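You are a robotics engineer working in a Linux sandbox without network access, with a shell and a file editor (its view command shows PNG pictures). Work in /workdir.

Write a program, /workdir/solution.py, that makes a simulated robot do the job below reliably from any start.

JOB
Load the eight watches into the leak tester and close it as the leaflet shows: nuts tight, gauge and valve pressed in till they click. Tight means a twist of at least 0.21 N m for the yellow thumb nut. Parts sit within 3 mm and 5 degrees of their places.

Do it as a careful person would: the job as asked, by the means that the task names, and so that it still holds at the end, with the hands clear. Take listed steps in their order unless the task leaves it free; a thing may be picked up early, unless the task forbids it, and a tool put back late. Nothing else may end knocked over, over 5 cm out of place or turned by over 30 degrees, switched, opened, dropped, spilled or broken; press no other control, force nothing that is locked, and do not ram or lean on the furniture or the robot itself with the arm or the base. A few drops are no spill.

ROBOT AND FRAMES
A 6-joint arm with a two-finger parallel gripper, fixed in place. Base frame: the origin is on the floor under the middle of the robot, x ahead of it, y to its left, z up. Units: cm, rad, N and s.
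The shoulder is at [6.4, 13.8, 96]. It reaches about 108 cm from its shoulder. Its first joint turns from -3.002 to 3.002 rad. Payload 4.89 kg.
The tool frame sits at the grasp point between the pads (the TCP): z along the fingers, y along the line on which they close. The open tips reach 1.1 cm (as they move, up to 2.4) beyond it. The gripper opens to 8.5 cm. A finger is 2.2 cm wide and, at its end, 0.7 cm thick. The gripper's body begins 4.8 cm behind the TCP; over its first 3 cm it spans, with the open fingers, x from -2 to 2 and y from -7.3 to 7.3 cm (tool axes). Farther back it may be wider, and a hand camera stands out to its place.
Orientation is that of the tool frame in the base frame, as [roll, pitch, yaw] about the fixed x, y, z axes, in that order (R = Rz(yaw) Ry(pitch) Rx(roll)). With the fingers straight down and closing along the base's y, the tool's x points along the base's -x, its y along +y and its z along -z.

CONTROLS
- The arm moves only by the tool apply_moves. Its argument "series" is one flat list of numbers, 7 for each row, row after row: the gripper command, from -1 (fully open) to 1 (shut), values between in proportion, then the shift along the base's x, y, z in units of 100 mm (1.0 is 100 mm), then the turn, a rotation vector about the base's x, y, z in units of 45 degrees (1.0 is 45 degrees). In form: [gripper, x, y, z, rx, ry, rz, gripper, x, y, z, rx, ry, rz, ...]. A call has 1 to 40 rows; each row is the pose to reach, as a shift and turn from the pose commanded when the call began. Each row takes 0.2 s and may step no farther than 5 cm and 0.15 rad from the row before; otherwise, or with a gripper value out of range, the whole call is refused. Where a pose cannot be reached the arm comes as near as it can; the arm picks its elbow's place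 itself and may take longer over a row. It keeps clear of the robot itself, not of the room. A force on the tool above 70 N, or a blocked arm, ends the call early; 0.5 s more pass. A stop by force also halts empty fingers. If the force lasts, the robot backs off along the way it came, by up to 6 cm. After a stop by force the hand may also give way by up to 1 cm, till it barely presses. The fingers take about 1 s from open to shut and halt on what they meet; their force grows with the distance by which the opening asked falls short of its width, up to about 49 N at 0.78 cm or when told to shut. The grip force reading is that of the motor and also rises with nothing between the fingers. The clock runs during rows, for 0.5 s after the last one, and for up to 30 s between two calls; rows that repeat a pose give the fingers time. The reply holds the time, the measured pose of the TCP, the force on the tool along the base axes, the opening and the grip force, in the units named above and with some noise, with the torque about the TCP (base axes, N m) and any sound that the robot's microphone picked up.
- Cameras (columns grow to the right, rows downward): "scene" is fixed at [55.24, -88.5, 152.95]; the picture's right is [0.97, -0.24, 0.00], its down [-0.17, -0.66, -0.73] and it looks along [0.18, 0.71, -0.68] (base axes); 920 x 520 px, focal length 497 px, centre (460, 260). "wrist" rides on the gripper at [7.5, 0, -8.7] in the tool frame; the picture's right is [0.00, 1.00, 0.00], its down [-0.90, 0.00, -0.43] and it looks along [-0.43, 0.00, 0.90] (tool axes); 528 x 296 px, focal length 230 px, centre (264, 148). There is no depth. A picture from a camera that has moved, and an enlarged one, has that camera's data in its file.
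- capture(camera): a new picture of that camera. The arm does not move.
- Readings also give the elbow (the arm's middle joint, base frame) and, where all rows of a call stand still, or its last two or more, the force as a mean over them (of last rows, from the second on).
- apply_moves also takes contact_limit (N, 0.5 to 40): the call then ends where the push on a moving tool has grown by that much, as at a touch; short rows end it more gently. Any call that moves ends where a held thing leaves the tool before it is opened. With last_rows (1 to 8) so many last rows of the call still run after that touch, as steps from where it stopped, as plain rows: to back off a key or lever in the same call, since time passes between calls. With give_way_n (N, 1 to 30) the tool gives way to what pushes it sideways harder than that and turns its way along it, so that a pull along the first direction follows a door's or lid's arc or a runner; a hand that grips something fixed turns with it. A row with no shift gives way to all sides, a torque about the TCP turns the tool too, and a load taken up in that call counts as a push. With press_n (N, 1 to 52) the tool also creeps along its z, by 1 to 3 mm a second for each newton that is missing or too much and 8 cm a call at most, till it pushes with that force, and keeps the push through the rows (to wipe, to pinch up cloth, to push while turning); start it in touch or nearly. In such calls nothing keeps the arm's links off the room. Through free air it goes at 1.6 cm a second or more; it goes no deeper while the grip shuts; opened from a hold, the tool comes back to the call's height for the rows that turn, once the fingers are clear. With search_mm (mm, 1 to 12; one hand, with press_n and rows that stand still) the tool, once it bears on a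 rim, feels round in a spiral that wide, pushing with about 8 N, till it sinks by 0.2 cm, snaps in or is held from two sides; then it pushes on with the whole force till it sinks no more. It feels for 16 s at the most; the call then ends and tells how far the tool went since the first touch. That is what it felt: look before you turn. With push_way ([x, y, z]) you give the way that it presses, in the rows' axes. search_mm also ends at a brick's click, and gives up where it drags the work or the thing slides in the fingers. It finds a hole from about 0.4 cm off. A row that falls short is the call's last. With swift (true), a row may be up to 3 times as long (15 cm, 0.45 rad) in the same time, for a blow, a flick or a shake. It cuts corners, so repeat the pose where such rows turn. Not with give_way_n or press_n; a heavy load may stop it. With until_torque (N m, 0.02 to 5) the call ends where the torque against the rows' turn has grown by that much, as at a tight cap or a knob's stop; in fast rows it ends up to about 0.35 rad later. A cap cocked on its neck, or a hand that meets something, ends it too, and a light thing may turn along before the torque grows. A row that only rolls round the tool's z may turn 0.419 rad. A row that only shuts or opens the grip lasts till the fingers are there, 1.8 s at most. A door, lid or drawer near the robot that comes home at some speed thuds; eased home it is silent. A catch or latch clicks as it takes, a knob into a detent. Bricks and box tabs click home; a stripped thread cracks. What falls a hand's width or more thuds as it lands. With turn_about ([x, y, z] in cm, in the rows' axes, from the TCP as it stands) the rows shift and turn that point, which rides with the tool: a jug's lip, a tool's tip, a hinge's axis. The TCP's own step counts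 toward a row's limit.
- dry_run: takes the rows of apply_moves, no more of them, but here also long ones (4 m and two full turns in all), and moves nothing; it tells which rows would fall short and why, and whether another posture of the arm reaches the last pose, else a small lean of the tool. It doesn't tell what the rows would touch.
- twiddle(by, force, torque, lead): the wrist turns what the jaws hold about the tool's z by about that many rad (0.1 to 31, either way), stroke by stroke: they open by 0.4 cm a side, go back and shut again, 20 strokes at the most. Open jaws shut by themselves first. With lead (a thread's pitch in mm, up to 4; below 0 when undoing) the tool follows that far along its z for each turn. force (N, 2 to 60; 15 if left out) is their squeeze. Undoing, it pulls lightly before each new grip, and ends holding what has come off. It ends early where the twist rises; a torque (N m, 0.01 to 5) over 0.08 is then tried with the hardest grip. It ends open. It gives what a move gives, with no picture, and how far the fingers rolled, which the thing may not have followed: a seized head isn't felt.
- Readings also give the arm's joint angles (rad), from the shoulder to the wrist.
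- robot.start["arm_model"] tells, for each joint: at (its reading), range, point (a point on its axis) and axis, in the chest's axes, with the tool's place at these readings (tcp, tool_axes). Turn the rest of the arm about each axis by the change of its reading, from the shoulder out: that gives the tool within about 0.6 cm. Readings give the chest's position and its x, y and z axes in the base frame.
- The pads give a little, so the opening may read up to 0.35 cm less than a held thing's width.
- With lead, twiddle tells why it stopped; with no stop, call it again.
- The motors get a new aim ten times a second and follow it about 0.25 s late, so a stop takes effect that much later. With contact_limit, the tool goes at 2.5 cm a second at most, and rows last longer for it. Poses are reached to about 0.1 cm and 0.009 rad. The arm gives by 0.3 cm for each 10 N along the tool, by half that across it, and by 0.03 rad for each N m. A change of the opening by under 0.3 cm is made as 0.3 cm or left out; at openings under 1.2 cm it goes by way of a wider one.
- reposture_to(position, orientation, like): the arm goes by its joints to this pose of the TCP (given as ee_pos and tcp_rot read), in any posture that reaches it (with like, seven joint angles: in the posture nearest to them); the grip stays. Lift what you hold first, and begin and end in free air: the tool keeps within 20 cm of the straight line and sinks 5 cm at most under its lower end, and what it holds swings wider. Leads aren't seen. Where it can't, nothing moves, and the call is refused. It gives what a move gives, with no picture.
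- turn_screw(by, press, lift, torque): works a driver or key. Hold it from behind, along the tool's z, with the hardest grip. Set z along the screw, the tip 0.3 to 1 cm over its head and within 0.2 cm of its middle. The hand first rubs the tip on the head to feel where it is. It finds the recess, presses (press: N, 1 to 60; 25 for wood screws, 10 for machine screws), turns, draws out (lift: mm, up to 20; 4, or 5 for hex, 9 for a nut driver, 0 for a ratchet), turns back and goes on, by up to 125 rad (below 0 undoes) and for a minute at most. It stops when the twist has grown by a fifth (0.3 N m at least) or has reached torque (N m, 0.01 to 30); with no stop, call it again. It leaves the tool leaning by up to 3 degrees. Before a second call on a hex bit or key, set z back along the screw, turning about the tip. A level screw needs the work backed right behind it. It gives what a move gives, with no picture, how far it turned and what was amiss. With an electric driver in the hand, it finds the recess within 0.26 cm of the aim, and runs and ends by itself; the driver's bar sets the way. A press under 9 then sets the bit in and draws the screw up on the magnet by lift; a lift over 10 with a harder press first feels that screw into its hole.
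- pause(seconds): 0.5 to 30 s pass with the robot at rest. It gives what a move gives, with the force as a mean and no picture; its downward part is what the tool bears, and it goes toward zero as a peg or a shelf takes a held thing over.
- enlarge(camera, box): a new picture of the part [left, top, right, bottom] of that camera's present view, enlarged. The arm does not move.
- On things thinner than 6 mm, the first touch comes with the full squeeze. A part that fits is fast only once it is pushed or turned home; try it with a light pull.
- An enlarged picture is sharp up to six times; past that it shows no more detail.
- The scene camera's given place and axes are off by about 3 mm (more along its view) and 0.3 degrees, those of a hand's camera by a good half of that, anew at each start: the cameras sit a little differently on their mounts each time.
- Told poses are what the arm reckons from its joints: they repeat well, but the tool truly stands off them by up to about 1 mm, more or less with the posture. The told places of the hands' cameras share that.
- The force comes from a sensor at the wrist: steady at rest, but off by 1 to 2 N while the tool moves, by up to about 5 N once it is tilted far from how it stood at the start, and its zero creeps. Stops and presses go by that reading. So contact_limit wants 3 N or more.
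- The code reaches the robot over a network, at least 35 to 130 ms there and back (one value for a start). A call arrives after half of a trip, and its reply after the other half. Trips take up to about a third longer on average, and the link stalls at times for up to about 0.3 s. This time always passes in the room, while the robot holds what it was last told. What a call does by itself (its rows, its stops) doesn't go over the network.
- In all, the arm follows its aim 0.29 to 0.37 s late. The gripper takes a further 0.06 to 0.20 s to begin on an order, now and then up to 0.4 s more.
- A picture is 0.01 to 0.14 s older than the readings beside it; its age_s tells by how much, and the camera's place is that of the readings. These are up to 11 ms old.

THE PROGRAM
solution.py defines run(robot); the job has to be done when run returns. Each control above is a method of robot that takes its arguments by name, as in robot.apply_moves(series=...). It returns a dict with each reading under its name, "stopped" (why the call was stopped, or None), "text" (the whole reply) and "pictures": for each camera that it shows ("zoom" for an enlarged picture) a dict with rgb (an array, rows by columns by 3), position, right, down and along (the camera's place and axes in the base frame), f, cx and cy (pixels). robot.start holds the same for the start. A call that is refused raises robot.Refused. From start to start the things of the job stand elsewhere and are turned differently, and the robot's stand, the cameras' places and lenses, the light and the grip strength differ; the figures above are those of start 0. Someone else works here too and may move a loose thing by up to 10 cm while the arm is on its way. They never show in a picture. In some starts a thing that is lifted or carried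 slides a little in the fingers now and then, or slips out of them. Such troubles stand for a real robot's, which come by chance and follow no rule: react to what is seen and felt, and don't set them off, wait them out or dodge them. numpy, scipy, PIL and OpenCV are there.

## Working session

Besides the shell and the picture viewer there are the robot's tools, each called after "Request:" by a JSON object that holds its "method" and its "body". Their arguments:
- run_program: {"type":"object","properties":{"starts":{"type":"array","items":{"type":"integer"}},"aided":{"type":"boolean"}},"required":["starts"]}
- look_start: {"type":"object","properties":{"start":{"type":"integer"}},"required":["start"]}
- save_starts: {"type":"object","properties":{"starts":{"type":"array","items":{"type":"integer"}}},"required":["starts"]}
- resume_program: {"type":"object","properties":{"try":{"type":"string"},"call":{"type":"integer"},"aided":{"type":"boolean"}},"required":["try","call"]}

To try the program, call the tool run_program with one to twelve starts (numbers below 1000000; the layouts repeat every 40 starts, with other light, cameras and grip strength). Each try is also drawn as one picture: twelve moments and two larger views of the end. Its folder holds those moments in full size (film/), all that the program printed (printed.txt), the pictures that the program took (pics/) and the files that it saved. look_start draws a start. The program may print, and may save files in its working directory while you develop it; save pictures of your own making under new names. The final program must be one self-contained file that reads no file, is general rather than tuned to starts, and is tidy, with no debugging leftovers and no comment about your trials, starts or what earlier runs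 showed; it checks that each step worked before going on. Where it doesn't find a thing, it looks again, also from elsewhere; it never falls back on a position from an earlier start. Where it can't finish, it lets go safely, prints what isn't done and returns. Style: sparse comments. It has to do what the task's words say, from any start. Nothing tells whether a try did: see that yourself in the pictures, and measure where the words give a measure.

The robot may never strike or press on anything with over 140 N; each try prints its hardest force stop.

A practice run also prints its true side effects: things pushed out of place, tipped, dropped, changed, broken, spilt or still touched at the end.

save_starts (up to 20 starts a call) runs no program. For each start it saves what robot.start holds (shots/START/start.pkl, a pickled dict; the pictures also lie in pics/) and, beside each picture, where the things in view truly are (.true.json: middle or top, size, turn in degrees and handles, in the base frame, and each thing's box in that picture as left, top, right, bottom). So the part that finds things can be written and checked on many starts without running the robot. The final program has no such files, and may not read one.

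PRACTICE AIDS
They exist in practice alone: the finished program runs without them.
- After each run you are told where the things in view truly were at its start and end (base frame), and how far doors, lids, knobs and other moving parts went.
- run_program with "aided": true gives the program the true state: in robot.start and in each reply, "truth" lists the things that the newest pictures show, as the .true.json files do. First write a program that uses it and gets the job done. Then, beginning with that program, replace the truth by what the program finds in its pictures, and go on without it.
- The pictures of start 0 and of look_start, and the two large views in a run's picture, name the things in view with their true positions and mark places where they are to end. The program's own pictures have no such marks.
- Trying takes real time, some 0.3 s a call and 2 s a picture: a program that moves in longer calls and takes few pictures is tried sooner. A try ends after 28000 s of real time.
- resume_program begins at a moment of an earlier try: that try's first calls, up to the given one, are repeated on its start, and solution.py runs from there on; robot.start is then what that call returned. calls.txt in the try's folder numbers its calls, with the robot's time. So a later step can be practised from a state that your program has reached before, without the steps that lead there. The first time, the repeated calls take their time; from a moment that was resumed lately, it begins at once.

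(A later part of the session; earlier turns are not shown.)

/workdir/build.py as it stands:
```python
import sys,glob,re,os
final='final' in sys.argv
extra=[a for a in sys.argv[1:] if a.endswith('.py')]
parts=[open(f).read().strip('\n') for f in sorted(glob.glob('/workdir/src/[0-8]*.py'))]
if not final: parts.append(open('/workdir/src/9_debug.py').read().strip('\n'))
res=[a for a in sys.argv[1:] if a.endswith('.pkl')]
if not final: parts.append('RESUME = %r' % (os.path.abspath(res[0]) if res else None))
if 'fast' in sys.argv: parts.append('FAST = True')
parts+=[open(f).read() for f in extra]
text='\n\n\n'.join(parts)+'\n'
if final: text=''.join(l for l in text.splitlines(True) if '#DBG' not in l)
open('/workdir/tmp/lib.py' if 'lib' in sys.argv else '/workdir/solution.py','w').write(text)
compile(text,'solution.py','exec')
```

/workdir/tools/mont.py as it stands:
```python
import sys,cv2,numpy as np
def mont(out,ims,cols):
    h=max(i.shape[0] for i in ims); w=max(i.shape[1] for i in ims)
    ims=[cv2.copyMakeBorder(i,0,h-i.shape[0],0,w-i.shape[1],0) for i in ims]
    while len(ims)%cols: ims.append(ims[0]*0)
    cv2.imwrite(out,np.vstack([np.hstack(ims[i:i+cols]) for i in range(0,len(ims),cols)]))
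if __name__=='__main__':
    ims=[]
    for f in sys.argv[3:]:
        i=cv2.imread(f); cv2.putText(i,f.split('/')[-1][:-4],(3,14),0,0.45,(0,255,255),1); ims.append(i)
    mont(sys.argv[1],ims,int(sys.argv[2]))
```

```bash
cd /workdir && cat src/4_bench.py src/5_plan.py
```

```text
COUNTS = {"ring": 1, "disc": 2, "lid": 1, "block": 1, "barrel": 1, "nut": 3, "spacer": 2, "valve": 1, "gauge": 1,
          "watch": 8}
LARGE, SMALL = ("ring", "disc", "lid", "block", "barrel"), ("nut", "spacer", "valve", "gauge", "watch")
CELLS = np.dstack(np.meshgrid(np.arange(-30.0, 130), np.arange(-120.0, 120), [BENCH], indexing="ij"))


def mat_cells(view):
    """The cells of the bench's plane in which a picture shows the green mat."""
    ahead = (CELLS - view.eye) @ view.pose[:3, 2] > 5
    return (view.sample(view.mask("mat"), view.project(CELLS)) > 0.6) & ahead


def cells_of(points, fine=1):
    cells = np.round((points[:, :2] - CELLS[0, 0, :2]) * fine).astype(int)
    return tuple(np.clip(cells, 0, np.array(CELLS.shape[:2]) * fine - 1).T)


def largest(mask):
    count, labels, stats, _ = cv2.connectedComponentsWithStats(mask.astype(np.uint8))
    return labels == 1 + stats[1:, cv2.CC_STAT_AREA].argmax() if count > 1 else mask


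def overlapping(kind, place, fits):
    body = {"lid": 7.4, "block": 2.0, "gauge": 1.0, "watch": 1.9}
    return [fit for fit in fits if np.linalg.norm((fit.middle - place)[:2])
            < 0.75 * sum(body.get(k, SHAPES[k].radius) for k in (kind, fit.kind))]


class Bench:
    """What is known to lie where: the tester with its fitted parts, the loose parts, the leaflet."""

    def __init__(self, base):
        self.base, self.z = base, base[2, 3]
        self.loose, self.fitted, self.fixed = [], [], []
        self.mat = np.zeros(CELLS.shape[:2], bool)
        self.leaflet = np.zeros((0, 3))
        self.leaflet_foot, self.last_seen = None, {}

    def add_mat(self, view):
        self.mat |= cv2.morphologyEx(mat_cells(view).astype(np.uint8), cv2.MORPH_OPEN, np.ones((3, 3))) > 0
        self.outline = cv2.convexHull(CELLS[largest(self.mat)][:, :2].astype(np.float32))

    def inland(self, place):
        """How far a place lies inside the mat's border."""
        return cv2.pointPolygonTest(self.outline, (float(place[0]), float(place[1])), True)

    def find_leaflet(self, view):
        """Takes the lower edge of the large bare patch behind the tester for the leaflet's foot."""
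        local = np.dstack(np.meshgrid(np.arange(12.5, 42, 0.5), np.arange(-32, 32, 0.5), [0.0], indexing="ij"))
        white = view.sample(view.mask("white") * view.uncovered(self.tester), view.project(carry(self.base, local)))
        patch = largest(cv2.morphologyEx((white > 0.5).astype(np.uint8), cv2.MORPH_OPEN, np.ones((2, 2))) > 0)
        hull = cv2.convexHull(local[patch][:, :2].astype(np.float32)) if patch.sum() > 150 else np.zeros((0, 1, 2))
        corners = cv2.approxPolyDP(hull, 1.0, True)[:, 0] if len(hull) else []
        sides = [(a, b) for a, b in zip(corners, np.roll(corners, -1, 0)) if a[1] - b[1] > max(18, 2 * abs(a[0] - b[0]))]
        if sides:
            a, b = (np.append(p, 0.0) for p in max(sides, key=lambda side: side[0][1] - side[1][1]))
            along = unit(b - a)
            self.leaflet_foot = carry(self.base, [a - 2 * along, b + 2 * along])
            slope = self.base[:3, :3] @ np.cross(UP, along) * 0.45 + UP
            foot = np.linspace(*self.leaflet_foot, 45)
            self.leaflet = np.vstack([foot + slope * h for h in np.arange(0.0, 30.0)])
            log("leaflet", a, b)  #DBG

    def behind_leaflet(self, place):
        if self.leaflet_foot is None:
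            return False
        a, b = self.leaflet_foot
        return np.cross(b - a, place - a)[2] > 0 and -0.15 < (place - a) @ (b - a) / ((b - a) @ (b - a)) < 1.15

    @property
    def tester(self):
        return [("base", self.base)] + self.fitted

    def things(self, but=None):
        return self.tester + self.fixed + [(fit.kind, fit.pose) for fit in self.loose if fit is not but]

    def all_of(self, kind):
        return sorted((fit for fit in self.loose if fit.kind == kind), key=lambda fit: -fit.rank)

    def obstacles(self, near, things, reach=25.0):
        points = np.vstack([carry(T, SHAPES[kind].cloud) for kind, T in things] + [self.leaflet])
        return points[np.linalg.norm(points[:, :2] - near[:2], axis=1) < reach]

    def relief(self):
        """The height to stay above at each half centimetre, with a margin around every thing."""
        points = self.obstacles(self.base[:3, 3], self.things(), 200.0)
        heights = np.full(np.array(self.mat.shape) * 2, self.z + 3.5, np.float32)
        np.maximum.at(heights, cells_of(points, 2), points[:, 2])
        return cv2.dilate(heights, cv2.getStructuringElement(cv2.MORPH_ELLIPSE, (7, 7)))

    def free_spots(self, part, hip):
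        """Clear places on the mat that are easy to reach, the ones nearest to a part first."""
        taken = ~self.mat
        taken[cells_of(self.obstacles(hip, self.things(part), 150.0))] = True
        space = cv2.distanceTransform((~taken).astype(np.uint8), cv2.DIST_L2, 5)[::2, ::2] - SHAPES[part.kind].radius
        spots, away = CELLS[::2, ::2] * [1, 1, 0] + UP * self.z, np.linalg.norm(CELLS[::2, ::2, :2] - hip[:2], axis=2)
        cost = np.linalg.norm(spots - part.middle, axis=2) - 6 * np.minimum(space, 5.0)
        good = (space > 2.0) & (away > 50) & (away < 86)
        return spots[good][np.argsort(cost[good])]

    def near(self, fit):
        """The things that may hide part of a loose one."""
        return [(kind, T) for kind, T in self.tester + [(other.kind, other.pose) for other in self.sure if other is not fit]
                if apart(T, fit.pose) < SHAPES[kind].radius + 12]

    @property
    def sure(self):
        return [fit for fit in self.loose if fit.rank > 0.9]

    def shown(self, view, fit, load):
        """The share of a part that a picture has in view."""
        probes = fit.middle + 0.9 * min(SHAPES[fit.kind].radius, 7.4) * heading(np.arange(12) * PI / 6)
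        return view.sees(probes, self.near(fit) + load).mean()

    def possible(self, place):
        on_tester = abs(carry(inverse(self.base), place)[:2]).max() < 11.0
        return self.inland(place) > 0.5 and not self.behind_leaflet(place) and not on_tester

    def update(self, view, load=()):
        """Checks the known parts that a picture shows and adds the ones that are new."""
        load = list(load)
        for fit in list(self.loose):
            if self.shown(view, fit, load) > 0.8:
                again = settle([view], fit.kind, fit.pose, self.near(fit) + load)
                if again.merit < 0.35:
                    self.forget(fit)
                elif view.scale(fit.middle) > 0.9 * fit.scale:
                    fit.pose, fit.scale = again.pose, view.scale(fit.middle)
        for kinds in (LARGE, SMALL):
            sure, found = self.sure, []
            unknown = view.uncovered(self.tester + self.fixed + load + [(fit.kind, fit.pose) for fit in sure])
            for kind in (kind for kind in kinds if self.wanted(kind, load)):
                for place, cue in seeds(view, kind, self.z, unknown):
                    if self.possible(place) and not overlapping(kind, place, sure):
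                        fit = match(view, kind, place, self.z, others=self.tester + load)
                        fit.rank, fit.scale = fit.merit + 0.3 * cue, view.scale(place)
                        if self.possible(fit.middle) and self.shown(view, fit, load) > 0.6:
                            found.append(fit)
            for fit in sorted(found, key=lambda fit: -fit.rank):
                rivals = overlapping(fit.kind, fit.middle, self.loose)
                if fit.rank > max([0.8 if kinds is LARGE else 0.62] + [rival.rank + 0.02 for rival in rivals]):
                    self.loose = [other for other in self.loose if other not in rivals] + [fit]
        self.loose = [fit for kind in COUNTS for k, fit in enumerate(self.all_of(kind))
                      if k < self.wanted(kind, load) or fit.rank > 0.9]

    def forget(self, fit):
        log("forget", fit)  #DBG
        self.loose.remove(fit)
        self.last_seen[fit.kind] = fit.middle

    def examine(self, fit, view):
        """Settles from a close picture whether a doubtful part is there, and how it lies."""
        near = self.near(fit)
        again, afresh = settle([view], fit.kind, fit.pose, near), match(view, fit.kind, fit.middle, self.z, others=near)
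        best = afresh if afresh.merit > again.merit + 0.05 else again
        log("examine", again, afresh)  #DBG
        keep("examine", [view], fit.kind, best.pose)  #DBG
        if best.merit < 0.55:
            self.forget(fit)
        else:
            fit.pose, fit.rank, fit.scale = best.pose, max(fit.rank, best.merit + 0.3), view.scale(fit.middle)

    def neighbours(self, fit):
        """The loose parts that may be in the way of the hand, nearest first."""
        gaps = [(apart(other.pose, fit.pose) - SHAPES[other.kind].radius, other) for other in self.loose
                if other is not fit and other.kind != "block"]
        return [other for gap, other in sorted(gaps, key=lambda pair: pair[0]) if gap < 8.0]

    def wanted(self, kind, load=()):
        """How many parts of a kind must lie about."""
        return COUNTS[kind] - sum(other == kind for other, _ in self.fitted + list(load))
# Width between the pads, height of the fingertips over the foot, distance from the axis, number of headings.
HOLDS = {"ring": (0.94, 0.08, 7.28, 24), "barrel": (0.61, 5.3, 7.145, 24), "disc": (2.4, 0.85, 0, 4),
         "watch": (3.9, 0.2, 0, 2), "spacer": (2.4, 0.25, 0, 12), "lid": (3.0, 1.5, 0, 12),
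         "nut": (2.9, 0.55, 0, 14), "gauge": (4.4, 2.0, 0, 12), "valve": (2.0, 2.2, 0, 12)}
LEANS = (0.0, 0.15, 0.3, 0.45, 0.6, 0.75, 0.9)


class Grip:
    """A way to hold a part: the tool's pose in the part's frame, the part's width, and a cost."""

    def __init__(self, tool, width, cost):
        self.tool, self.width, self.cost = tool, width, cost


def pinch(spot, yaw, lean, width):
    """The tool with the lowest corner of its pads at the height of a spot and the pads over it."""
    R = pointing(yaw, lean)
    tip = spot + heading(yaw) * 1.1 * np.cos(lean) * np.clip(lean / 0.8, -1, 1) + UP * 1.1 * abs(np.sin(lean))
    return frame(tip - R[:, 2] * tip_reach(width), R)


def lying_grips(kind, pose, final):
    """Grips on a valve or gauge that lies on its side."""
    found, stem = [], bearing(-pose[:3, 2])
    spots = ((3.1, 2.0), (1.45, 1.6), (3.9, 2.0), (-0.2, 0.9)) if kind == "valve" else ((2.8, 4.4), (3.2, 4.4))
    for rank, (along, width) in enumerate(spots[:1] if final else spots):
        middle = carry(pose, UP * along)
        for lean in np.arange(-0.6, 0.9, 0.1):
            rest = abs(tilt_of(pose) - lean)
            depth = 0.5 + 0.11 * along if kind == "valve" else 0.9 + 0.6 * abs(np.sin(lean)) - 0.3 * rank
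            for side in (1, -1) if rest < 0.87 or not final else ():
                tool = pinch(middle - UP * depth, stem + (side < 0) * PI, side * lean, width)
                cost = 0.5 * abs(lean) + (1.2 * rest if final else 0.3 * rank) + 0.1 * (side * lean > 0)
                found.append(Grip(inverse(pose) @ tool, width, cost))
    if kind == "valve" and not final:
        for yaw, aside, lean in product((stem + PI / 2, stem - PI / 2), (0.0, 0.8, -0.8), (0.0, 0.4, -0.4)):
            tool = pinch(carry(pose, UP * 1.9) + heading(yaw) * aside - UP * 0.7, yaw, lean, 3.8)
            found.append(Grip(inverse(pose) @ tool, 3.8, 1.2 + 0.3 * abs(aside) + abs(lean)))
    return found


def standing_grips(kind, final):
    width, low, radius, count = HOLDS[kind]
    if not final and kind in ("watch", "disc"):
        count *= 2
    if not final and kind in ("watch", "spacer", "nut"):
        low = 0.15
    leans = LEANS if not final else LEANS[:5] if kind in ("lid", "gauge", "valve") else LEANS[:1]
    found = []
    for lean, k, offset in product({side * lean for lean in leans for side in (1, -1)}, range(count), {radius, -radius}):
        yaw, across = k * 2 * PI / count, 3.3 if kind == "watch" and count == 4 and k % 2 else width
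        tool = pinch(heading(yaw + PI / 2) * offset + UP * low, yaw, lean, across)
        found.append(Grip(tool, across, 2 * abs(lean) + 0.1 * (lean < 0) + 0.2 * (across != width)))
    return found


def grips(kind, pose, final):
    """The ways to take a part, cheapest first; by the final ones it can be fitted."""
    found = lying_grips(kind, pose, final) if tilt_of(pose) > 0.4 else standing_grips(kind, final)
    return sorted(found, key=lambda grip: grip.cost)


def at_rest(kind, pose, spot, turn):
    """A part's pose when it is set down with its middle on a spot and turned."""
    if tilt_of(pose) > 0.4 and kind in LYING:
        return lying(kind, spot, bearing(pose[:3, 2]) + turn) @ frame(yaw=np.arctan2(pose[2, 1], -pose[2, 0]))
    return frame(spot, yaw=yaw_of(pose) + turn)


def distance_to_hand(T, width, points):
    if not len(points):
        return 9.0
    local, boxes = carry(inverse(T), points)[:, None], hand_boxes(width)
    outside = np.maximum(np.maximum(boxes[:, 0] - local, local - boxes[:, 1]), 0)
    return np.sqrt((outside ** 2).sum(2).min())


def hand_corners(width):
    return np.vstack([box_corners(box) for box in hand_boxes(width)])


def room(T, width, gap, points, floor):
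    """The clearance of the hand coming down to a pose with a gap on either side of a part."""
    corners = carry(T, hand_corners(width))
    tips, rest = corners[:8, 2].min(), corners[16:32, 2].min()
    rest = min(rest, corners[48:, 2].min())
    points = points[points[:, 2] > min(tips, rest - 1.0) - 0.02]
    clear = [distance_to_hand(shifted(T, UP * h), width + 2 * gap, points) for h in (0, 2.5, 6)]
    return min(*clear, distance_to_hand(T, width, points), rest - floor - 0.5, 1.5)


class Plan:
    """How a part is taken (with a gap at each finger) and where it is put."""

    def __init__(self, part, grip, gap, goal, cost, final):
        self.part, self.grip, self.gap, self.goal, self.cost, self.final = part, grip, gap, goal, cost, final


class Planner:
    """Chooses grips that the arm reaches and that keep the hand clear of all else."""

    def __init__(self, arm, bench):
        self.arm, self.bench = arm, bench

    def pick_cost(self, pose, grip, points):
        """The cost of a pick and the gap to leave at each finger."""
        T = pose @ grip.tool
        if self.arm.reaches(T, 1.0) and self.arm.reaches(shifted(T, UP * 4), 0.6):
            for gap in (0.8, 0.45, 0.25):
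                clear = room(T, grip.width, gap, points, self.bench.z)
                if clear > min(0.3, 0.6 * gap):
                    return 0.3 / clear + (0.8 - gap) + self.roll_cost(T), gap
        return np.inf, 0.0

    def roll_cost(self, T):
        roll = abs(self.arm.roll(T))
        return 0.04 * roll + max(0.0, roll - 2.7)

    def best_goal(self, kind, grip, goals, others=()):
        """The cheapest of a part's allowed poses for a grip, with its cost."""
        best = np.inf, None
        for goal in goals:
            T = (shifted(goal, UP * (BOSS_TOP - PLATE_TOP)) if kind == "ring" else goal) @ grip.tool
            cost = self.roll_cost(T) + 0.2 * max(0.0, 3.0 - self.arm.spare(T))
            if cost + 0.2 < best[0] and self.arm.reaches(T, -3.0 if kind == "nut" else 1.0):
                points = self.bench.obstacles(goal[:3, 3], others)
                points = points[np.linalg.norm(points[:, :2] - goal[:2, 3], axis=1) > 0.8]
                clear = room(shifted(T, UP * 0.3 * (kind == "watch")), grip.width, 0.3, points, self.bench.z)
                if clear > 0.25 and cost + 0.3 / clear < best[0]:
                    best = cost + 0.3 / clear, goal
        return best

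    def direct(self, part, goals, pose=None):
        """The best plan that takes a part straight to one of its goals."""
        pose, best = part.pose if pose is None else pose, None
        points = self.bench.obstacles(pose[:3, 3], self.bench.things(part))
        for grip in grips(part.kind, pose, True):
            if best and grip.cost + 0.4 >= best.cost:
                break
            cost, gap = self.pick_cost(pose, grip, points)
            if cost + grip.cost + 0.2 < (best.cost if best else np.inf):
                more, goal = self.best_goal(part.kind, grip, goals, self.bench.things(part))
                if cost + grip.cost + more < (best.cost if best else np.inf):
                    best = Plan(part, grip, gap, goal, cost + grip.cost + more, True)
        return best

    def free_poses(self, part, grip):
        """Resting poses on clear spots of the mat at which a grip can be let go, nearest first."""
        for spot in self.bench.free_spots(part, self.arm.hip)[:25]:
            for turn in np.array([0, 1, -1, 2, -2, 3, -3, 4, -4, 5, -5, 6]) * PI / 6:
                pose = at_rest(part.kind, part.pose, spot, turn)
                if self.arm.reaches(pose @ grip.tool, 3.0) and self.clear_for(Fit(part.kind, pose), grip, part):
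                    yield pose

    def clear_for(self, part, grip, but=None):
        """Whether a part and the hand that sets it down have room."""
        points = self.bench.obstacles(part.middle, self.bench.things(but))
        gaps = np.linalg.norm((points - part.middle)[:, :2], axis=1)
        return (gaps > SHAPES[part.kind].radius + 1.0).all() and room(part.pose @ grip.tool, grip.width, 0.8, points, self.bench.z) > 0.8

    def leaned(self, goal, grip):
        """A goal at the edge of the arm's reach, tipped just enough for the hand to get there."""
        axis = heading(bearing(goal[:3, 3] - self.arm.hip) - PI / 2)
        for lean in np.arange(0.0, 0.15, 0.005):
            T = about(goal[:3, 3], axis * lean) @ goal
            if self.arm.spare(shifted(T, UP * 1.5) @ grip.tool) > 0.4:
                break
        return T

    def indirect(self, part, goals):
        """A plan that lays a part down where it can be taken afresh for one of its goals."""
        points = self.bench.obstacles(part.middle, self.bench.things(part))
        choices = [(*self.pick_cost(part.pose, grip, points), grip) for grip in grips(part.kind, part.pose, False)]
        for cost, gap, grip in sorted(choices, key=lambda choice: choice[0] + choice[2].cost)[:4]:
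            if np.isfinite(cost):
                for pose in islice(self.free_poses(part, grip), 30):
                    if not goals or self.direct(part, goals, pose):
                        return Plan(part, grip, gap, pose, cost + grip.cost, False)
        return None
```

```bash
cd /workdir && cat src/6_hand.py src/9_debug.py
```

```text
CRUISE = 13.3


class Load:
    """A held part: its pose in the tool frame and how it looked when it was taken."""

    def __init__(self, kind, pose, width, bias, support):
        self.kind, self.pose, self.width, self.bias, self.support = kind, pose, width, bias, support

    @property
    def grip(self):
        return Grip(inverse(self.pose), self.width, 0.0)


class Hand:
    """The gripper with its camera: looks, travels, takes, presses and lets go."""

    def __init__(self, robot):
        self.robot, self.arm = robot, Arm(robot)
        self.optics = View(robot.start["pictures"]["wrist"])
        self.lens = inverse(self.arm.pose) @ self.optics.given
        self.mount, self.gain = np.eye(4), 1.0
        self.bench, self.held = None, None

    def look(self, point=None, span=0.0):
        """A picture, enlarged so that it shows a span on all sides of a point."""
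        if point is None:
            picture = self.robot.capture(camera="wrist")["pictures"]["wrist"]
        else:
            q, size = carry(inverse(self.arm.pose @ self.lens @ self.mount), point), self.optics.size
            half = np.clip(span * self.optics.f / q[2] / size[1], 1 / 12, 0.49) * size
            middle = np.clip(q[:2] / q[2] * self.optics.f + self.optics.centre, half, size - half)
            box = [float(v) for v in (*(middle - half), *(middle + half))]
            picture = self.robot.enlarge(camera="wrist", box=box)["pictures"]["zoom"]
        return View(picture, self.mount, self.gain, self.arm.pose, self.arm.width)

    def views_of(self, kind, T, held=False):
        """Close pictures of a part. A held part rides with the camera, so they are tied to the tool."""
        shape = SHAPES[kind]
        views = [self.look(carry(T, UP * shape.height / 2), shape.radius + 1.3)]
        for spot in carry(T, STUDS + UP * 1.4) if kind == "lid" else carry(T, [UP * 1.7]) if kind == "disc" else []:
            if views[0].sees(spot[None], [(kind, T)])[0]:
                views.append(self.look(spot, 2.2))
        for view in views if held else []:
            view.given = self.arm.pose @ self.lens
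            view.remount(self.mount)
        return views

    def facing(self, point, distance, yaw, lean=0.0):
        """A tool pose from which the camera has a point in clear view."""
        for more in np.arange(0.0, 0.7, 0.1):
            R = turned(heading(bearing(point - self.arm.hip) - PI / 2) * more) @ pointing(yaw, lean)
            T = frame(point - R @ (self.lens[:3, 3] + distance * unit([-0.24, 0, 0.97])), R)
            if self.arm.spare(T) > 1.0:
                break
        return self.arm.within(T, 1.0)

    def face(self, point, distance, yaw, lean=0.0):
        for farther in (0, 8, 16, 24):
            T = self.raised(self.facing(point, distance + farther, yaw, lean))
            if self.leaflet_gap([T]) > 5.0:
                break
        self.travel(self.arm.within(T))

    @property
    def load(self):
        """The held part where it is now."""
        return [(self.held.kind, self.arm.pose @ self.held.pose)] if self.held else []

    def body(self):
        """Points of the hand and its load, in the tool frame."""
        points = [hand_corners(1.0)[:8]]
        for box in hand_boxes(self.arm.width):
            axes = [np.linspace(low, high, int((high - low) / 1.6) + 2) for low, high in box.T]
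            points.append(np.stack(np.meshgrid(*axes), -1).reshape(-1, 3))
        if self.held:
            points.append(carry(self.held.pose, SHAPES[self.held.kind].cloud))
        return np.vstack(points)

    def raised(self, T):
        lack = self.bench.z + CRUISE - carry(T, self.body())[:, 2].min()
        return shifted(T, UP * max(lack, 0.0))

    def over_all(self, way):
        """A way with one rise and one fall that keeps a load clear of all that is known."""
        relief, body = self.bench.relief(), self.body()
        need = np.array([T[2, 3] + np.clip((relief[cells_of(P, 2)] + 1.5 - P[:, 2]).max(), 0, self.raised(T)[2, 3] - T[2, 3])
                         for T in way for P in [carry(T, body)]])
        need = np.max([need, np.append(need[1:], 0), np.append(0, need[:-1])], axis=0)
        need = np.minimum(np.maximum.accumulate(need), np.maximum.accumulate(need[::-1])[::-1])
        return [shifted(T, UP * (z - T[2, 3])) for T, z in zip(way, need)]

    def leaflet_gap(self, poses):
        if not len(self.bench.leaflet):
            return np.inf
        body = self.body()
        return cKDTree(self.bench.leaflet).query(np.vstack([carry(T, body) for T in poses]))[0].min()

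    def go(self, *goals, **options):
        stopped = self.arm.move(*goals, **options)
        if self.held and (self.arm.width < max(self.held.width - 0.6, 0.2) or "left" in (stopped or "")):
            raise Slipped
        return stopped

    def travel(self, goal):
        """Goes up, across above everything on the bench, and down to a goal."""
        arm = self.arm
        for pull in (0.0, 6.0, 12.0, 20.0):
            ends = [shifted(T, -pull * heading(bearing(T[:3, 3] - arm.hip))) for T in (arm.aim, goal)]
            way = [arm.aim] + arm.steps(arm.aim, ends[0], 2.0) + arm.steps(*ends, 2.0 if self.held else 3.8) + arm.steps(ends[1], goal, 2.0)
            way = [arm.within(T, 0.5) for T in (self.over_all(way) if self.held else map(self.raised, way))]
            if self.leaflet_gap(way) > min(3.0, self.leaflet_gap([way[0], way[-1]]) - 0.1):
                break
        first, last = (shifted(T, UP * min(4.0, high[2, 3] - T[2, 3])) for T, high in ((arm.aim, way[0]), (goal, way[-1])))
        path = [arm.aim, first, *way, last, goal]
        path = [b for a, b in zip(path, path[1:]) if np.linalg.norm(a - b) > 0.01]
        if path and self.go(*path, rest=2, pace=2.5 if self.held else 4.0):
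            raise Setback("the arm was stopped on its way")
        arm.resync()

    def withdraw(self):
        self.travel(self.arm.within(self.raised(self.arm.aim), 0.5))

    def close_on(self, part, grip, final):
        """Shuts the fingers and measures how the part sits between them; False if it is not there."""
        self.arm.open(grip.width - 0.3 if part.kind in ("watch", "spacer", "nut") else 0.0)
        log("closed", self.arm.width, self.arm.state["grasp_force"])  #DBG
        if not max(grip.width - 0.5, 0.2) < self.arm.width < grip.width + 0.3:
            return False
        tool, near = self.arm.pose, self.bench.near(part)
        views = self.views_of(part.kind, part.pose, True)
        fit = max((settle(views, part.kind, part.pose, near, reach) for reach in (0.1, 0.3)), key=lambda fit: fit.support)
        free = refine(views, part.kind, fit.pose, LOOSE, others=near, reach=0.08)
        log("gripped", fit, "free", show(inverse(fit.pose) @ free.pose), "in tool", show(inverse(tool) @ fit.pose @ grip.tool))  #DBG
        keep("grip", views, part.kind, fit.pose)  #DBG
        self.held = Load(part.kind, inverse(tool) @ fit.pose, self.arm.width, inverse(free.pose) @ fit.pose, fit.support)
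        if part.kind == "watch" and final and crown_side(views[0], fit.pose) < 0:
            self.held.pose, self.held.bias = self.held.pose @ HALF_TURN, HALF_TURN @ self.held.bias @ HALF_TURN
        self.bench.loose.remove(part)
        return True

    def has_slid(self):
        """Measures the load again and tells whether it has moved in the fingers."""
        held, tool = self.held, self.arm.pose
        was, axes = tool @ held.pose, tool[:3, :3]
        views = self.views_of(held.kind, was, True)
        fits = [refine(views, held.kind, was, LOOSE, reach=reach) for reach in (0.08, 0.3)]
        if max(fit.support for fit in fits) < 0.9 * held.support:
            pads = carry(tool, UP * (tip_reach(held.width) - 0.5))
            swings = [about(pads, axes[:, 1] * angle) @ was for angle in np.arange(-8, 9) * 0.06]
            for T in scan(views[0], held.kind, swings, grid(1.2, 17, axes[:, 0], axes[:, 2]), 0.15, keep=4):
                fits.append(refine(views, held.kind, T, LOOSE, reach=0.2))
        best, same = max(fits, key=lambda fit: fit.support), judge(views, held.kind, was)
        now = best.pose @ held.bias
        slid = best.support > same.support + 0.04 and displacement(held.kind, was, now) > 0.1
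        log("in hand", best, "same %.2f of %.2f" % (same.support, held.support), "change", show(inverse(was) @ now), "SLID" if slid else "")  #DBG
        keep("hand", views, held.kind, was)  #DBG
        if slid:
            held.pose = inverse(tool) @ now
        return slid

    def holding_at(self, goal, height=0.0):
        """The tool pose that has the load at a height over its goal."""
        return shifted(goal, UP * height) @ inverse(self.held.pose)

    def height_over(self, goal):
        return self.load[0][1][2, 3] - goal[2, 3]

    def lower(self, goal, start, force=6.0):
        """Brings the load down onto its goal till it touches; returns the height that is left."""
        self.go(self.holding_at(goal, start))
        self.arm.resync()
        self.go(self.holding_at(goal, -0.6), pace=0.4, contact_limit=force, rest=0)
        log("lowered", show(inverse(goal) @ self.load[0][1]), self.arm.state["force"])  #DBG
        return self.height_over(goal)

    def press(self, force, rows=8, **options):
        """Pushes the load straight down, then eases off; returns what the robot told of it."""
        told = ""
        for push, rest, more in ((force, rows, options), (2.0, 5, {})):
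            self.go(self.arm.aim, rest=rest, press_n=push, push_way=[0.0, 0.0, -1.0], **more)
            self.arm.aim = self.arm.pose
            told += self.arm.state["text"]
        return told

    def let_go(self, gap=0.3):
        width, self.held = self.held.width, None
        self.arm.open(width + 0.2 + 2 * gap)
import pickle, time
LOG = []
FAST = False


def log(*a):
    if not LOG:
        LOG.append(open("log.txt", "w"))
    print(*a, file=LOG[0], flush=True)


def extra(state):
    known = ("time", "ee_pos", "tcp_rot", "force", "mean force", "moment", "grip_width", "grasp_force", "joint", "elbow", "chest", "stopped")
    return " | ".join(l[:200] for l in state["text"].split("\n") if not l.startswith(known))


def show(T):
    return "[%.2f %.2f %.2f y%.1f t%.1f]" % (*T[:3, 3], np.degrees(yaw_of(T)), np.degrees(tilt_of(T)))


KEPT = [0]


def keep(tag, views, *data):
    KEPT[0] += 1
    slim = [dict(rgb=np.clip(v.rgb, 0, 255).astype(np.uint8), f=v.f, cx=v.centre[0], cy=v.centre[1], position=v.eye, right=v.pose[:3, 0], down=v.pose[:3, 1], along=v.pose[:3, 2], tool=v.tool, width=2 * v.hand[0, 0, 1]) for v in views]
    pickle.dump((slim, *data), open("k%03d_%s_%s.pkl" % (KEPT[0], tag, data[0]), "wb"))


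def unkeep(path):
    slim, *data = pickle.load(open(path, "rb"))
    return [[View(p, tool=p["tool"], width=p["width"]) for p in slim], *data]


class Counted:
    def __init__(self, robot):
        self.inner, self.start, self.calls = robot, robot.start, 0
        self.Refused = robot.Refused

    def __getattr__(self, name):
        def call(**k):
            self.calls += 1
            r = getattr(self.inner, name)(**k)
            if r.get("truth"):
                self.truth = r["truth"]
            return r
        return call


def checkpoint(job, name):
    hand, bench = job.hand, job.bench
    state = dict(calls=job.robot.calls, done=job.done, lens=hand.lens, mount=hand.mount, gain=hand.gain, aim=job.arm.aim, grip=job.arm.grip, start=START[0],
                 bench={k: v for k, v in vars(bench).items() if k != "loose"}, loose=[vars(f) for f in bench.loose])
    pickle.dump(state, open("c%03d.pkl" % job.robot.calls, "wb"))
    log("\n=====", name, "call", job.robot.calls, "time", job.arm.state["time"], "cpu %.0f" % time.process_time())


START = [None]


def resumed(robot):
    if not RESUME:
        START[0] = {k: v for k, v in robot.start.items()}
        return None
    state = pickle.load(open(RESUME, "rb"))
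    now, robot.start, robot.calls = robot.start, state["start"], state["calls"]
    START[0] = state["start"]
    job = Job(robot)
    job.done, hand = state["done"], job.hand
    hand.lens, hand.mount, hand.gain, job.arm.aim, job.arm.grip = (state[k] for k in ("lens", "mount", "gain", "aim", "grip"))
    if "ee_pos" in now:
        job.arm.state = now
    hand.bench = job.bench = Bench(state["bench"]["base"])
    vars(job.bench).update(state["bench"])
    for d in state["loose"]:
        job.bench.loose.append(Fit(d["kind"], d["pose"]))
        vars(job.bench.loose[-1]).update(d)
    job.planner = Planner(job.arm, job.bench)
    return job
```

```bash
cd /workdir && cat src/7_job.py; cat tmp/ws.py | head -60; cat tools/off.py tools/kv.py; ls runs | tail -50; nproc
```

```text
LID_SEAT, THREAD_START, NUT_SEAT = 8.6, 10.66, 9.9
PITCH, TIGHT = 1.25, 0.32
# The height at which a part has arrived when it touches, if not nearly none.
ARRIVED = {"ring": 1.25, "valve": 0.8, "gauge": 0.6, "lid": 0.17, "watch": 0.32}


class Seat:
    """A kind of part, the poses in which it may end, and the height at which it meets its guide."""

    def __init__(self, kind, goals, entry):
        self.kind, self.goals, self.entry = kind, goals, entry


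class Job:
    def __init__(self, robot):
        self.robot, self.hand = robot, Hand(robot)
        self.arm, self.bench, self.planner = self.hand.arm, None, None
        self.done = []

    def find_tester(self):
        if self.bench: return  #DBG
        hand, scene = self.hand, View(self.robot.start["pictures"]["scene"])
        mat = largest(mat_cells(scene))
        centre = np.median(CELLS[mat], axis=0) if mat.sum() > 500 else np.array([80.0, 0.0, BENCH])
        ahead = bearing(centre - self.arm.hip)
        for inward, aside in ((12, 0), (4, 25), (4, -25), (22, 0), (12, 50), (12, -50)):
            point = centre - inward * heading(ahead) + aside * heading(ahead + PI / 2)
            self.arm.move(hand.facing(point, 52, bearing(point - self.arm.hip), 0.1))
            view = hand.look()
            fits = [match(view, "base", place, BENCH, 2.0) for place, _ in seeds(view, "base", BENCH, view.uncovered([]))]
            best = max((fit for fit in fits if fit.seen > 200), key=lambda fit: fit.support, default=None)
            log("base", best)  #DBG
            if best and best.support > 0.6:
                plate = carry(best.pose, heading(np.arange(24) * PI / 12) * 8 + UP * PLATE_TOP)
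                grey = np.median(view.sample(view.rgb, view.project(plate)), axis=0)
                hand.gain, hand.bench = grey.mean() / grey, Bench(best.pose)
                self.bench, self.planner = hand.bench, Planner(self.arm, hand.bench)
                self.bench.add_mat(scene)
                return
        raise Trouble("the tester was not found")

    def survey(self):
        """Finds the leaflet, gauges the hand's camera on the tester, and maps the loose parts."""
        if self.bench.loose or self.done: return  #DBG
        hand, bench, yaw = self.hand, self.bench, yaw_of(self.bench.base)
        for ahead in (14, 24):
            if bench.leaflet_foot is None:
                hand.face(carry(bench.base, (ahead, 0, 0)), 56, yaw, 0.15)
                view = hand.look()
                bench.add_mat(view)
                bench.find_leaflet(view)
        views = []
        for turn, lean in ((-1.5, 0.0), (-0.8, 0.5), (0.0, 0.0), (0.8, 0.5), (1.5, 0.0), (2.4, -0.45)):
            hand.face(carry(bench.base, UP * 2), 27, yaw + turn, lean)
            views.append(hand.look())
        hand.mount, bench.base = calibrate(views, bench.base)
        bench.z = bench.base[2, 3]
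        keep("calib", views, "base", bench.base)  #DBG
        for spot in ((-13, 36), (8, 36), (8, -3), (-13, -3), (-13, -43), (8, -43)):
            self.scout(carry(bench.base, (*spot, 0)), 48, yaw)
        log("map", show(bench.base), *["\n   %s r%.2f" % (fit, fit.rank) for fit in sorted(bench.loose, key=lambda f: f.kind)])  #DBG

    def scout(self, point, distance, yaw):
        self.hand.face(point, distance, yaw, 0.05)
        view = self.hand.look(point, 0.32 * distance)
        self.bench.add_mat(view)
        self.bench.update(view)
        keep("scout", [view], "base", self.bench.base)  #DBG

    def search(self, kind):
        """Looks over the mat from nearer by and from several sides till one more such part is known."""
        bench, known = self.bench, len(self.bench.all_of(kind))
        log("SEARCH", kind)  #DBG
        for turn, start in ((0.0, 0.0), (1.5, 9.0), (-1.5, 4.0)):
            spots = carry(bench.base, [(x + start, y + 2 * start, 0) for x in range(-36, 37, 18) for y in range(-96, 97, 24)])
            spots = [p for p in spots if bench.inland(p) > -2 and not bench.behind_leaflet(p) and np.linalg.norm((p - self.arm.hip)[:2]) < 112]
            for spot in sorted(spots, key=lambda p: np.linalg.norm(p - bench.last_seen.get(kind, bench.base[:3, 3]))):
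                self.scout(spot, 36, yaw_of(bench.base) + turn)
                if len(bench.all_of(kind)) > known:
                    return True
        return False

    def choose(self, seat):
        """The next pick toward filling a seat: straight in, by way of a free spot, or to make room."""
        bench, planner = self.bench, self.planner
        while True:
            parts = bench.all_of(seat.kind)
            plans = [plan for plan in (planner.direct(part, seat.goals) for part in parts) if plan]
            if plans:
                return min(plans, key=lambda plan: plan.cost - 2 * plan.part.rank)
            moves = [(part, seat.goals) for part in parts]
            moves += [(other, None) for part in parts for other in bench.neighbours(part)]
            plan = next(filter(None, (planner.indirect(*move) for move in moves)), None)
            if plan:
                return plan
            if len(parts) >= bench.wanted(seat.kind) or not self.search(seat.kind):
                raise Trouble("no %s could be found or reached" % seat.kind)

    def take(self, plan):
        """Picks a part up; returns False if things are not as planned."""
        hand, arm, bench, part, grip = self.hand, self.arm, self.bench, plan.part, plan.grip
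        planned = part.pose
        hand.travel(arm.within(hand.raised(part.pose @ grip.tool)))
        arm.open(grip.width + 2 * plan.gap)
        view = hand.look()
        keep("wide", [view], part.kind, part.pose)  #DBG
        bench.add_mat(view)
        bench.update(view)
        if part in bench.loose and (part.rank < 1.0 or part.kind in ("valve", "gauge")):
            bench.examine(part, hand.look(part.middle, SHAPES[part.kind].radius + 2.5))
        if part not in bench.loose or displacement(part.kind, planned, part.pose) > 1.0:
            log("not as planned", part, part in bench.loose)  #DBG
            return False
        points = bench.obstacles(part.middle, bench.things(part))
        if room(part.pose @ grip.tool, grip.width, plan.gap, points, bench.z) < 0.1:
            return False
        if hand.go(shifted(part.pose @ grip.tool, UP * 3.5), contact_limit=6.0):
            return False
        views = hand.views_of(part.kind, part.pose)
        fit = settle(views, part.kind, part.pose, bench.near(part))
        log("close", fit, "planned", show(planned))  #DBG
        keep("close", views, part.kind, fit.pose)  #DBG
        if fit.merit < 0.4:
            bench.forget(part)
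            return False
        part.pose = fit.pose
        pick = part.pose @ grip.tool
        hand.go(shifted(pick, UP * 3.0), rest=0)
        if hand.go(pick, pace=0.5, contact_limit=5.0):
            if arm.pose[2, 3] > pick[2, 3] + 0.25:
                return False
            hand.go(shifted(arm.aim, UP * 0.12))
        if not hand.close_on(part, grip, plan.final):
            arm.open(grip.width + 2 * plan.gap)
            return False
        if part.kind == "ring" and not bench.fixed and part.pose[2, 3] > bench.z + 0.6:
            bench.fixed.append(("stand", frame([*part.pose[:2, 3], bench.z])))
        return True

    def lay_down(self, goal=None):
        """Sets the load on a free spot of the mat."""
        hand, bench, kind = self.hand, self.bench, self.hand.held.kind
        for _ in range(4):
            if goal is None:
                goal = next(self.planner.free_poses(Fit(*hand.load[0]), hand.held.grip), None)
            if goal is None:
                break
            hand.travel(self.arm.within(hand.raised(hand.holding_at(goal))))
            bench.update(hand.look(), hand.load)
            part = Fit(kind, goal, rank=1.2)
            if self.planner.clear_for(part, hand.held.grip):
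                hand.travel(hand.holding_at(goal, 2.5))
                hand.has_slid()
                if hand.lower(goal, 2.0, 4.0) < 0.4:
                    hand.let_go(0.5)
                    bench.loose.append(part)
                    hand.withdraw()
                    return
                bench.fixed.append(("block", goal))
            goal = None
        raise Trouble("there was no room to set the %s down" % kind)

    def install(self, seat):
        """Gets a part into a seat, starting afresh whenever something goes amiss."""
        hand = self.hand
        for _ in range(12):
            try:
                if hand.held:
                    self.lay_down()
                plan = self.choose(seat)
                log("\nplan", plan.part, "final" if plan.final else "RELAY", "tool", show(plan.part.pose @ plan.grip.tool), "cost %.2f" % plan.cost, plan.gap, "goal", show(plan.goal))  #DBG
                if not self.take(plan):
                    continue
                if not plan.final:
                    self.lay_down(plan.goal)
                    continue
                goal = self.insert(seat)
                if goal is not None and self.confirm(seat.kind, goal):
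                    return goal
            except Slipped:
                self.recover()
            except Setback as setback:
                log("SETBACK", setback)  #DBG
        raise Trouble("the %s could not be fitted" % seat.kind)

    def recover(self):
        """Looks for a part that has slipped out of the fingers."""
        hand, (kind, T) = self.hand, self.hand.load[0]
        log("SLIPPED", kind, show(T), self.arm.state["time"], extra(self.arm.state))  #DBG
        hand.held, self.bench.last_seen[kind] = None, T[:3, 3]
        hand.withdraw()
        self.arm.open(8.5)
        self.robot.truth = []  #DBG
        keep("slip", [hand.look(), View(self.robot.capture(camera="scene")["pictures"]["scene"])], kind, T)  #DBG
        log("TRUTH", [(t["centre"], t["yaw"], t["tilt"]) for t in self.robot.truth if kind in t["name"] and (t["tilt"] or np.linalg.norm(np.array(t["centre"][:2]) - T[:2, 3]) < 8)])  #DBG
        self.scout(np.array([*T[:2, 3], self.bench.z]), 36, bearing(T[:3, 3] - self.arm.hip))

    def insert(self, seat):
        """Brings the load into its seat and lets go; returns its pose there, or None if it is still held."""
        hand, kind = self.hand, seat.kind
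        for attempt in range(5):
            goal = self.planner.best_goal(kind, hand.held.grip, seat.goals, self.bench.things())[1]
            if goal is None:
                return None
            aimed = self.planner.leaned(goal, hand.held.grip)
            hand.travel(hand.holding_at(aimed, seat.entry + 0.8))
            if hand.has_slid():
                continue
            arrived = ARRIVED.get(kind, 0.25)
            left = hand.lower(aimed, seat.entry + 0.4)
            if left > arrived and (attempt or kind == "lid"):
                told = hand.press(10.0, search_mm=3.0)
                left = hand.height_over(aimed)
                log("FELT", left, show(inverse(aimed) @ hand.load[0][1]))  #DBG
            if left <= arrived and self.fasten(kind, aimed):
                if hand.held:
                    hand.let_go()
                hand.withdraw()
                return goal
            log("STUCK", kind, left)  #DBG
            hand.go(hand.holding_at(aimed, seat.entry + 0.8), pace=1.0)
        return None

    def fasten(self, kind, goal):
        """What a part needs once it touches its seat."""
        hand = self.hand
        if kind == "barrel":
            for _ in range(5):
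                if apart(hand.load[0][1], goal) > 0.045:
                    hand.lower(goal, 0.4)
        if kind == "nut":
            hand.held = None
            self.turn_nut(33.0, 0.06)
        if kind in ("valve", "gauge"):
            return any("snap" in hand.press(force, 15) for force in (30.0, 52.0, 52.0))
        return True

    def turn_nut(self, angle, torque):
        """Screws the nut between the fingers down; tells whether the torque was reached."""
        if FAST: self.arm.open(3.9); return True  #DBG
        reached = False
        while angle > 0.5 and not reached:
            state = self.robot.twiddle(by=min(angle, 17.0), force=15.0, torque=torque, lead=PITCH)
            log("twiddle", state["ee_pos"], state["fingers rolled"], state["stopped"], extra(state))  #DBG
            self.arm.state = state
            self.arm.aim = self.arm.pose
            reached = "twist" in (state["stopped"] or "")
            angle -= max(abs(state["fingers rolled"]), 3.0)
            if state["stopped"]:
                break
        self.arm.open(3.9)
        return reached

    def confirm(self, kind, goal):
        """Checks in a picture that a part sits in its place."""
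        hand, bench = self.hand, self.bench
        seated = shifted(goal, UP * (NUT_SEAT + 0.1 - THREAD_START)) if kind == "nut" else goal
        if FAST: seated = goal  #DBG
        views = hand.views_of(kind, seated)
        fit = placed(views, kind, seated, bench.tester)
        log("placed", fit, show(inverse(seated) @ fit.pose))  #DBG
        keep("placed", views, kind, seated)  #DBG
        bench.fitted.append((kind, settle(views, kind, goal, bench.tester, 0.1).pose if kind == "disc" else seated))
        return True

    def around(self, z, count, spot=(0, 0)):
        """The poses at a spot of the tester, turned in equal steps."""
        return [self.bench.base @ frame((spot[0], spot[1], z), yaw=k * 2 * PI / count) for k in range(count)]

    def fit_part(self, kind, z, top, count=24, spot=(0, 0)):
        return self.install(Seat(kind, self.around(z, count, spot), top - z))

    def load_watches(self):
        disc = [T for kind, T in self.bench.fitted if kind == "disc"][-1]
        pockets = [disc @ frame(heading(a) * POCKET + UP * DISC_PLATE, yaw=a) for a in np.arange(4) * PI / 2]
        while pockets:
            goal = self.install(Seat("watch", pockets, 0.5))
            pockets = [pocket for pocket in pockets if pocket is not goal]

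    def fit_nuts(self):
        """Runs all nuts down before any is tightened, so that the lid stays level."""
        for stud in STUDS:
            self.fit_part("nut", THREAD_START, STUD_TOP, 14, stud)
        for stud in STUDS[::-1]:
            grip = grips("nut", np.eye(4), True)[0]
            goal = self.planner.best_goal("nut", grip, self.around(NUT_SEAT + 0.1, 14, stud), [("base", self.bench.base)])[1]
            pick = self.planner.leaned(goal, grip) @ grip.tool
            self.hand.travel(shifted(pick, UP * 2.8))
            if FAST: continue  #DBG
            self.hand.go(pick, pace=0.5, contact_limit=5.0)
            if not self.turn_nut(34.0, TIGHT):
                raise Trouble("a nut did not get tight")
            self.hand.withdraw()

    def steps(self):
        return [("ring", lambda: self.fit_part("ring", PLATE_TOP, BOSS_TOP + 0.2)),
                ("lower disc", lambda: self.fit_part("disc", BOSS_TOP, POST_TOP, 4)),
                ("lower watches", self.load_watches),
                ("lower spacer", lambda: self.fit_part("spacer", 4.4, POST_TOP)),
                ("upper disc", lambda: self.fit_part("disc", 5.6, POST_TOP, 4)),
                ("upper watches", self.load_watches),
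                ("upper spacer", lambda: self.fit_part("spacer", 7.2, POST_TOP)),
                ("barrel", lambda: self.fit_part("barrel", 2.1, STUD_TOP)),
                ("lid", lambda: self.fit_part("lid", LID_SEAT, STUD_TOP - 0.4, 3)),
                ("nuts", self.fit_nuts),
                ("valve", lambda: self.fit_part("valve", PORT[2] - 1.0, PORT[2], 24, PORT)),
                ("gauge", lambda: self.fit_part("gauge", LID_SEAT + 2.5, LID_SEAT + 3.5))]

    def finish(self):
        """Sets down whatever is still held and takes the hand clear."""
        if self.bench:
            if self.hand.held:
                try:
                    self.lay_down()
                except Trouble:
                    self.hand.let_go()
            self.hand.withdraw()
            self.hand.go(self.arm.within(shifted(self.arm.aim, UP * 10)))


def run(robot):
    robot = Counted(robot)  #DBG
    job = Job(robot)
    job = resumed(robot) or job  #DBG
    try:
        job.find_tester()
        job.survey()
        for name, step in job.steps()[len(job.done):]:
            checkpoint(job, name)  #DBG
            step()
            job.done.append(name)
    except Trouble as trouble:
        print("Stopped: %s. Not done: %s." % (trouble, ", ".join(name for name, _ in job.steps() if name not in job.done)))
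    job.finish()
import sys,glob,re,random; sys.path[:0]=['/workdir/tmp','/workdir/tools']
from lib import *
import lib
from scipy.optimize import least_squares
def skin(hx,hy,rc,ft,fb,top):
    a=np.linspace(0,PI/2,6); rows=[]
    for inset,z in [(fb*(1-np.sin(t)),fb*(1-np.cos(t))) for t in a]+[(ft*(1-np.sin(t)),top-ft*(1-np.cos(t))) for t in a]:
        for k,(sx,sy) in enumerate(((1,1),(-1,1),(-1,-1),(1,-1))):
            rows.append(heading(a+k*PI/2)*(rc-inset)+[sx*(hx-rc),sy*(hy-rc),z])
    return np.vstack(rows)
random.seed(1)
fs=glob.glob('runs/016*/k*_close_watch.pkl')+glob.glob('runs/015_start[578]/k*_close_watch.pkl')+glob.glob('runs/014_start[234]/k*_grip_watch.pkl')
random.shuffle(fs); data=[]
for f in fs[:70]:
    v,k,T=unkeep(f)
    if judge(v,'watch',T).support>0.85: data.append((v[0],T))
print(len(data))
S=Shape(2.3,1.1,PI); lib.SHAPES['w']=S
x=np.array([1.65,1.95,0.75,0.26,0.4,1.08])
for it,reach in enumerate((5,3,2,2)):
    S.skin=skin(*x); obs=[]
    for v,T in data:
        P,uv,n=v.edges('w',T); g,ok=v.offsets(uv,n,reach); obs.append((v,T,(uv+g[:,None]*n)[ok],n[ok],ok.mean(),uv.mean(0)))
    def res(x):
        sk=skin(*x); r=[]
        for v,T,e,n,_,c in obs:
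            q=v.project(carry(T,sk)); n=n*np.sign(((e-c)*n).sum(1))[:,None]
            r.append(((q@n.T).max(0)-(e*n).sum(1))/v.scale(T[:3,3]))
        return np.concatenate(r)
    o=least_squares(res,x,loss='cauchy',f_scale=0.015); x=o.x
    print(np.round(x,3),'found %.2f'%np.mean([o_[4] for o_ in obs]),'med',np.median(abs(o.fun)).round(4),(abs(o.fun)<0.035).mean().round(2))
import sys; sys.path[:0]=['/workdir/tmp','/workdir/tools']
import lib
from lib import *
class Fake:
    start={}; calls=0
def load(path):
    lib.RESUME=path
    return resumed(Fake())
# python3 tools/kv.py out cols [-e] files : montage of kept views (with -e: model edges drawn)
import sys; sys.path[:0]=['/workdir/tmp','/workdir/tools']
from lib import *
from mont import mont
ims=[]
for f in [a for a in sys.argv[3:] if a[0]!='-']:
    views,kind,T,*_=unkeep(f)
    for v in views[:1] if '-1' in sys.argv else views:
        im=np.ascontiguousarray(np.clip(v.rgb,0,255).astype(np.uint8)[...,::-1])
        if '-e' in sys.argv:
            for u in v.edges(kind,T)[1]: cv2.circle(im,(int(u[0]),int(u[1])),1,(255,0,255),-1)
        cv2.putText(im,f.split('/')[-1][:-4],(3,14),0,0.45,(0,255,255),1); ims.append(im)
mont(sys.argv[1],ims,int(sys.argv[2]))
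002_start1
003_start1
005_start1
006_start2
007_start1
008_start2
009_start13
009_start17
009_start19
009_start3
009_start45
009_start6
010_start0
011_start0
012_start0
013_start0
014_start1
014_start2
014_start3
014_start4
015_start10
015_start11
015_start12
015_start13
015_start14
015_start17
015_start19
015_start5
015_start6
015_start7
015_start8
015_start9
016_start1
016_start12
016_start17
016_start6
016_start9
2
```

```bash
cd /workdir && ls runs/01[456]*/k*slip* && cat tools/mont.py && python3 build.py lib && python3 tools/kv.py tmp/a.png 3 -1 runs/014*/k*slip* runs/015*/k*slip* | tail -3
```

```text
runs/015_start10/k011_slip_ring.pkl
runs/015_start11/k033_slip_watch.pkl
runs/015_start12/k063_slip_watch.pkl
runs/015_start17/k030_slip_watch.pkl
runs/015_start19/k011_slip_ring.pkl
runs/015_start5/k112_slip_nut.pkl
runs/015_start6/k031_slip_watch.pkl
runs/015_start6/k039_slip_watch.pkl
runs/015_start6/k126_slip_watch.pkl
runs/015_start9/k052_slip_watch.pkl
runs/016_start1/k037_slip_watch.pkl
runs/016_start17/k023_slip_watch.pkl
runs/016_start6/k028_slip_watch.pkl
runs/016_start9/k091_slip_watch.pkl
import sys,cv2,numpy as np
def mont(out,ims,cols):
    h=max(i.shape[0] for i in ims); w=max(i.shape[1] for i in ims)
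    ims=[cv2.copyMakeBorder(i,0,h-i.shape[0],0,w-i.shape[1],0) for i in ims]
    while len(ims)%cols: ims.append(ims[0]*0)
    cv2.imwrite(out,np.vstack([np.hstack(ims[i:i+cols]) for i in range(0,len(ims),cols)]))
if __name__=='__main__':
    ims=[]
    for f in sys.argv[3:]:
        i=cv2.imread(f); cv2.putText(i,f.split('/')[-1][:-4],(3,14),0,0.45,(0,255,255),1); ims.append(i)
    mont(sys.argv[1],ims,int(sys.argv[2]))Traceback (most recent call last):
  File "/workdir/tools/kv.py", line 7, in <module>
    views,kind,T,*_=unkeep(f)
                    ~~~~~~^^^
  File "/workdir/tmp/lib.py", line 1784, in unkeep
    slim, *data = pickle.load(open(path, "rb"))
                              ~~~~^^^^^^^^^^^^
FileNotFoundError: [Errno 2] No such file or directory: 'runs/014*/k*slip*'
```

View /workdir/start0/pics/000_scene.png

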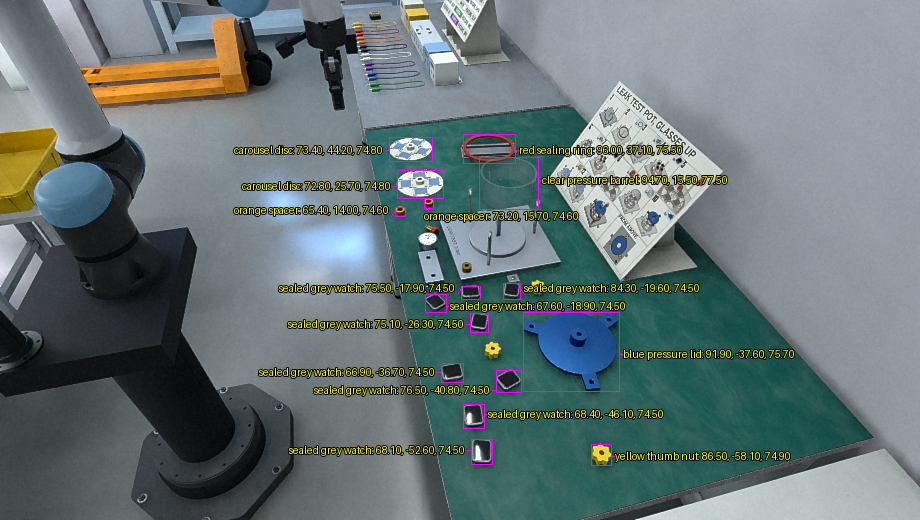

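```bash
cd /workdir && python3 tools/kv.py tmp/a.png 3 -1 runs/01[56]*/k*slip* && grep -h -E "SLIPPED|TRUTH" runs/01[56]*/log.txt | cut -c1-200
```

```text
SLIPPED ring [84.42 25.26 87.32 y-5.2 t0.3] 73.9 heard: thud
SLIPPED watch [76.06 -19.55 80.48 y90.3 t0.1] 194.2 
SLIPPED watch [73.71 -19.48 87.25 y-84.2 t0.1] 359.9 heard: thud
SLIPPED watch [65.31 -47.69 87.29 y-40.4 t0.3] 165.0 heard: thud
SLIPPED ring [88.57 -17.66 87.13 y-0.3 t0.3] 70.3 
SLIPPED nut [73.99 -52.04 87.34 y28.2 t0.1] 642.2 heard: thud
SLIPPED watch [76.08 -22.36 78.56 y-90.1 t0.3] 182.5 
SLIPPED watch [76.10 -22.29 83.08 y-89.6 t0.3] 265.4 
SLIPPED watch [71.07 -33.50 87.16 y-65.1 t0.1] 1449.7 heard: thud
SLIPPED watch [71.43 -27.14 87.29 y-161.3 t0.4] 258.0 heard: thud
SLIPPED watch [69.77 -36.42 78.96 y-121.6 t0.3] 228.3 
TRUTH [([72.7, -29.8, 74.5], -94.0, 0), ([68.4, -39.2, 74.5], -116.0, 0), ([74.4, -36.6, 74.5], -88.0, 0)]
SLIPPED watch [64.82 -40.24 78.94 y-87.6 t0.4] 137.5 
TRUTH [([60.5, -36.9, 74.5], -81.0, 0), ([63.1, -43.1, 74.5], -97.0, 0)]
SLIPPED watch [71.08 -49.43 78.93 y-67.8 t0.3] 176.2 
TRUTH [([69.9, -52.5, 74.5], -61.0, 0)]
SLIPPED watch [73.35 -40.61 79.05 y-115.0 t0.2] 513.7 
TRUTH [([72.8, -42.5, 74.5], -137.0, 0)]
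```

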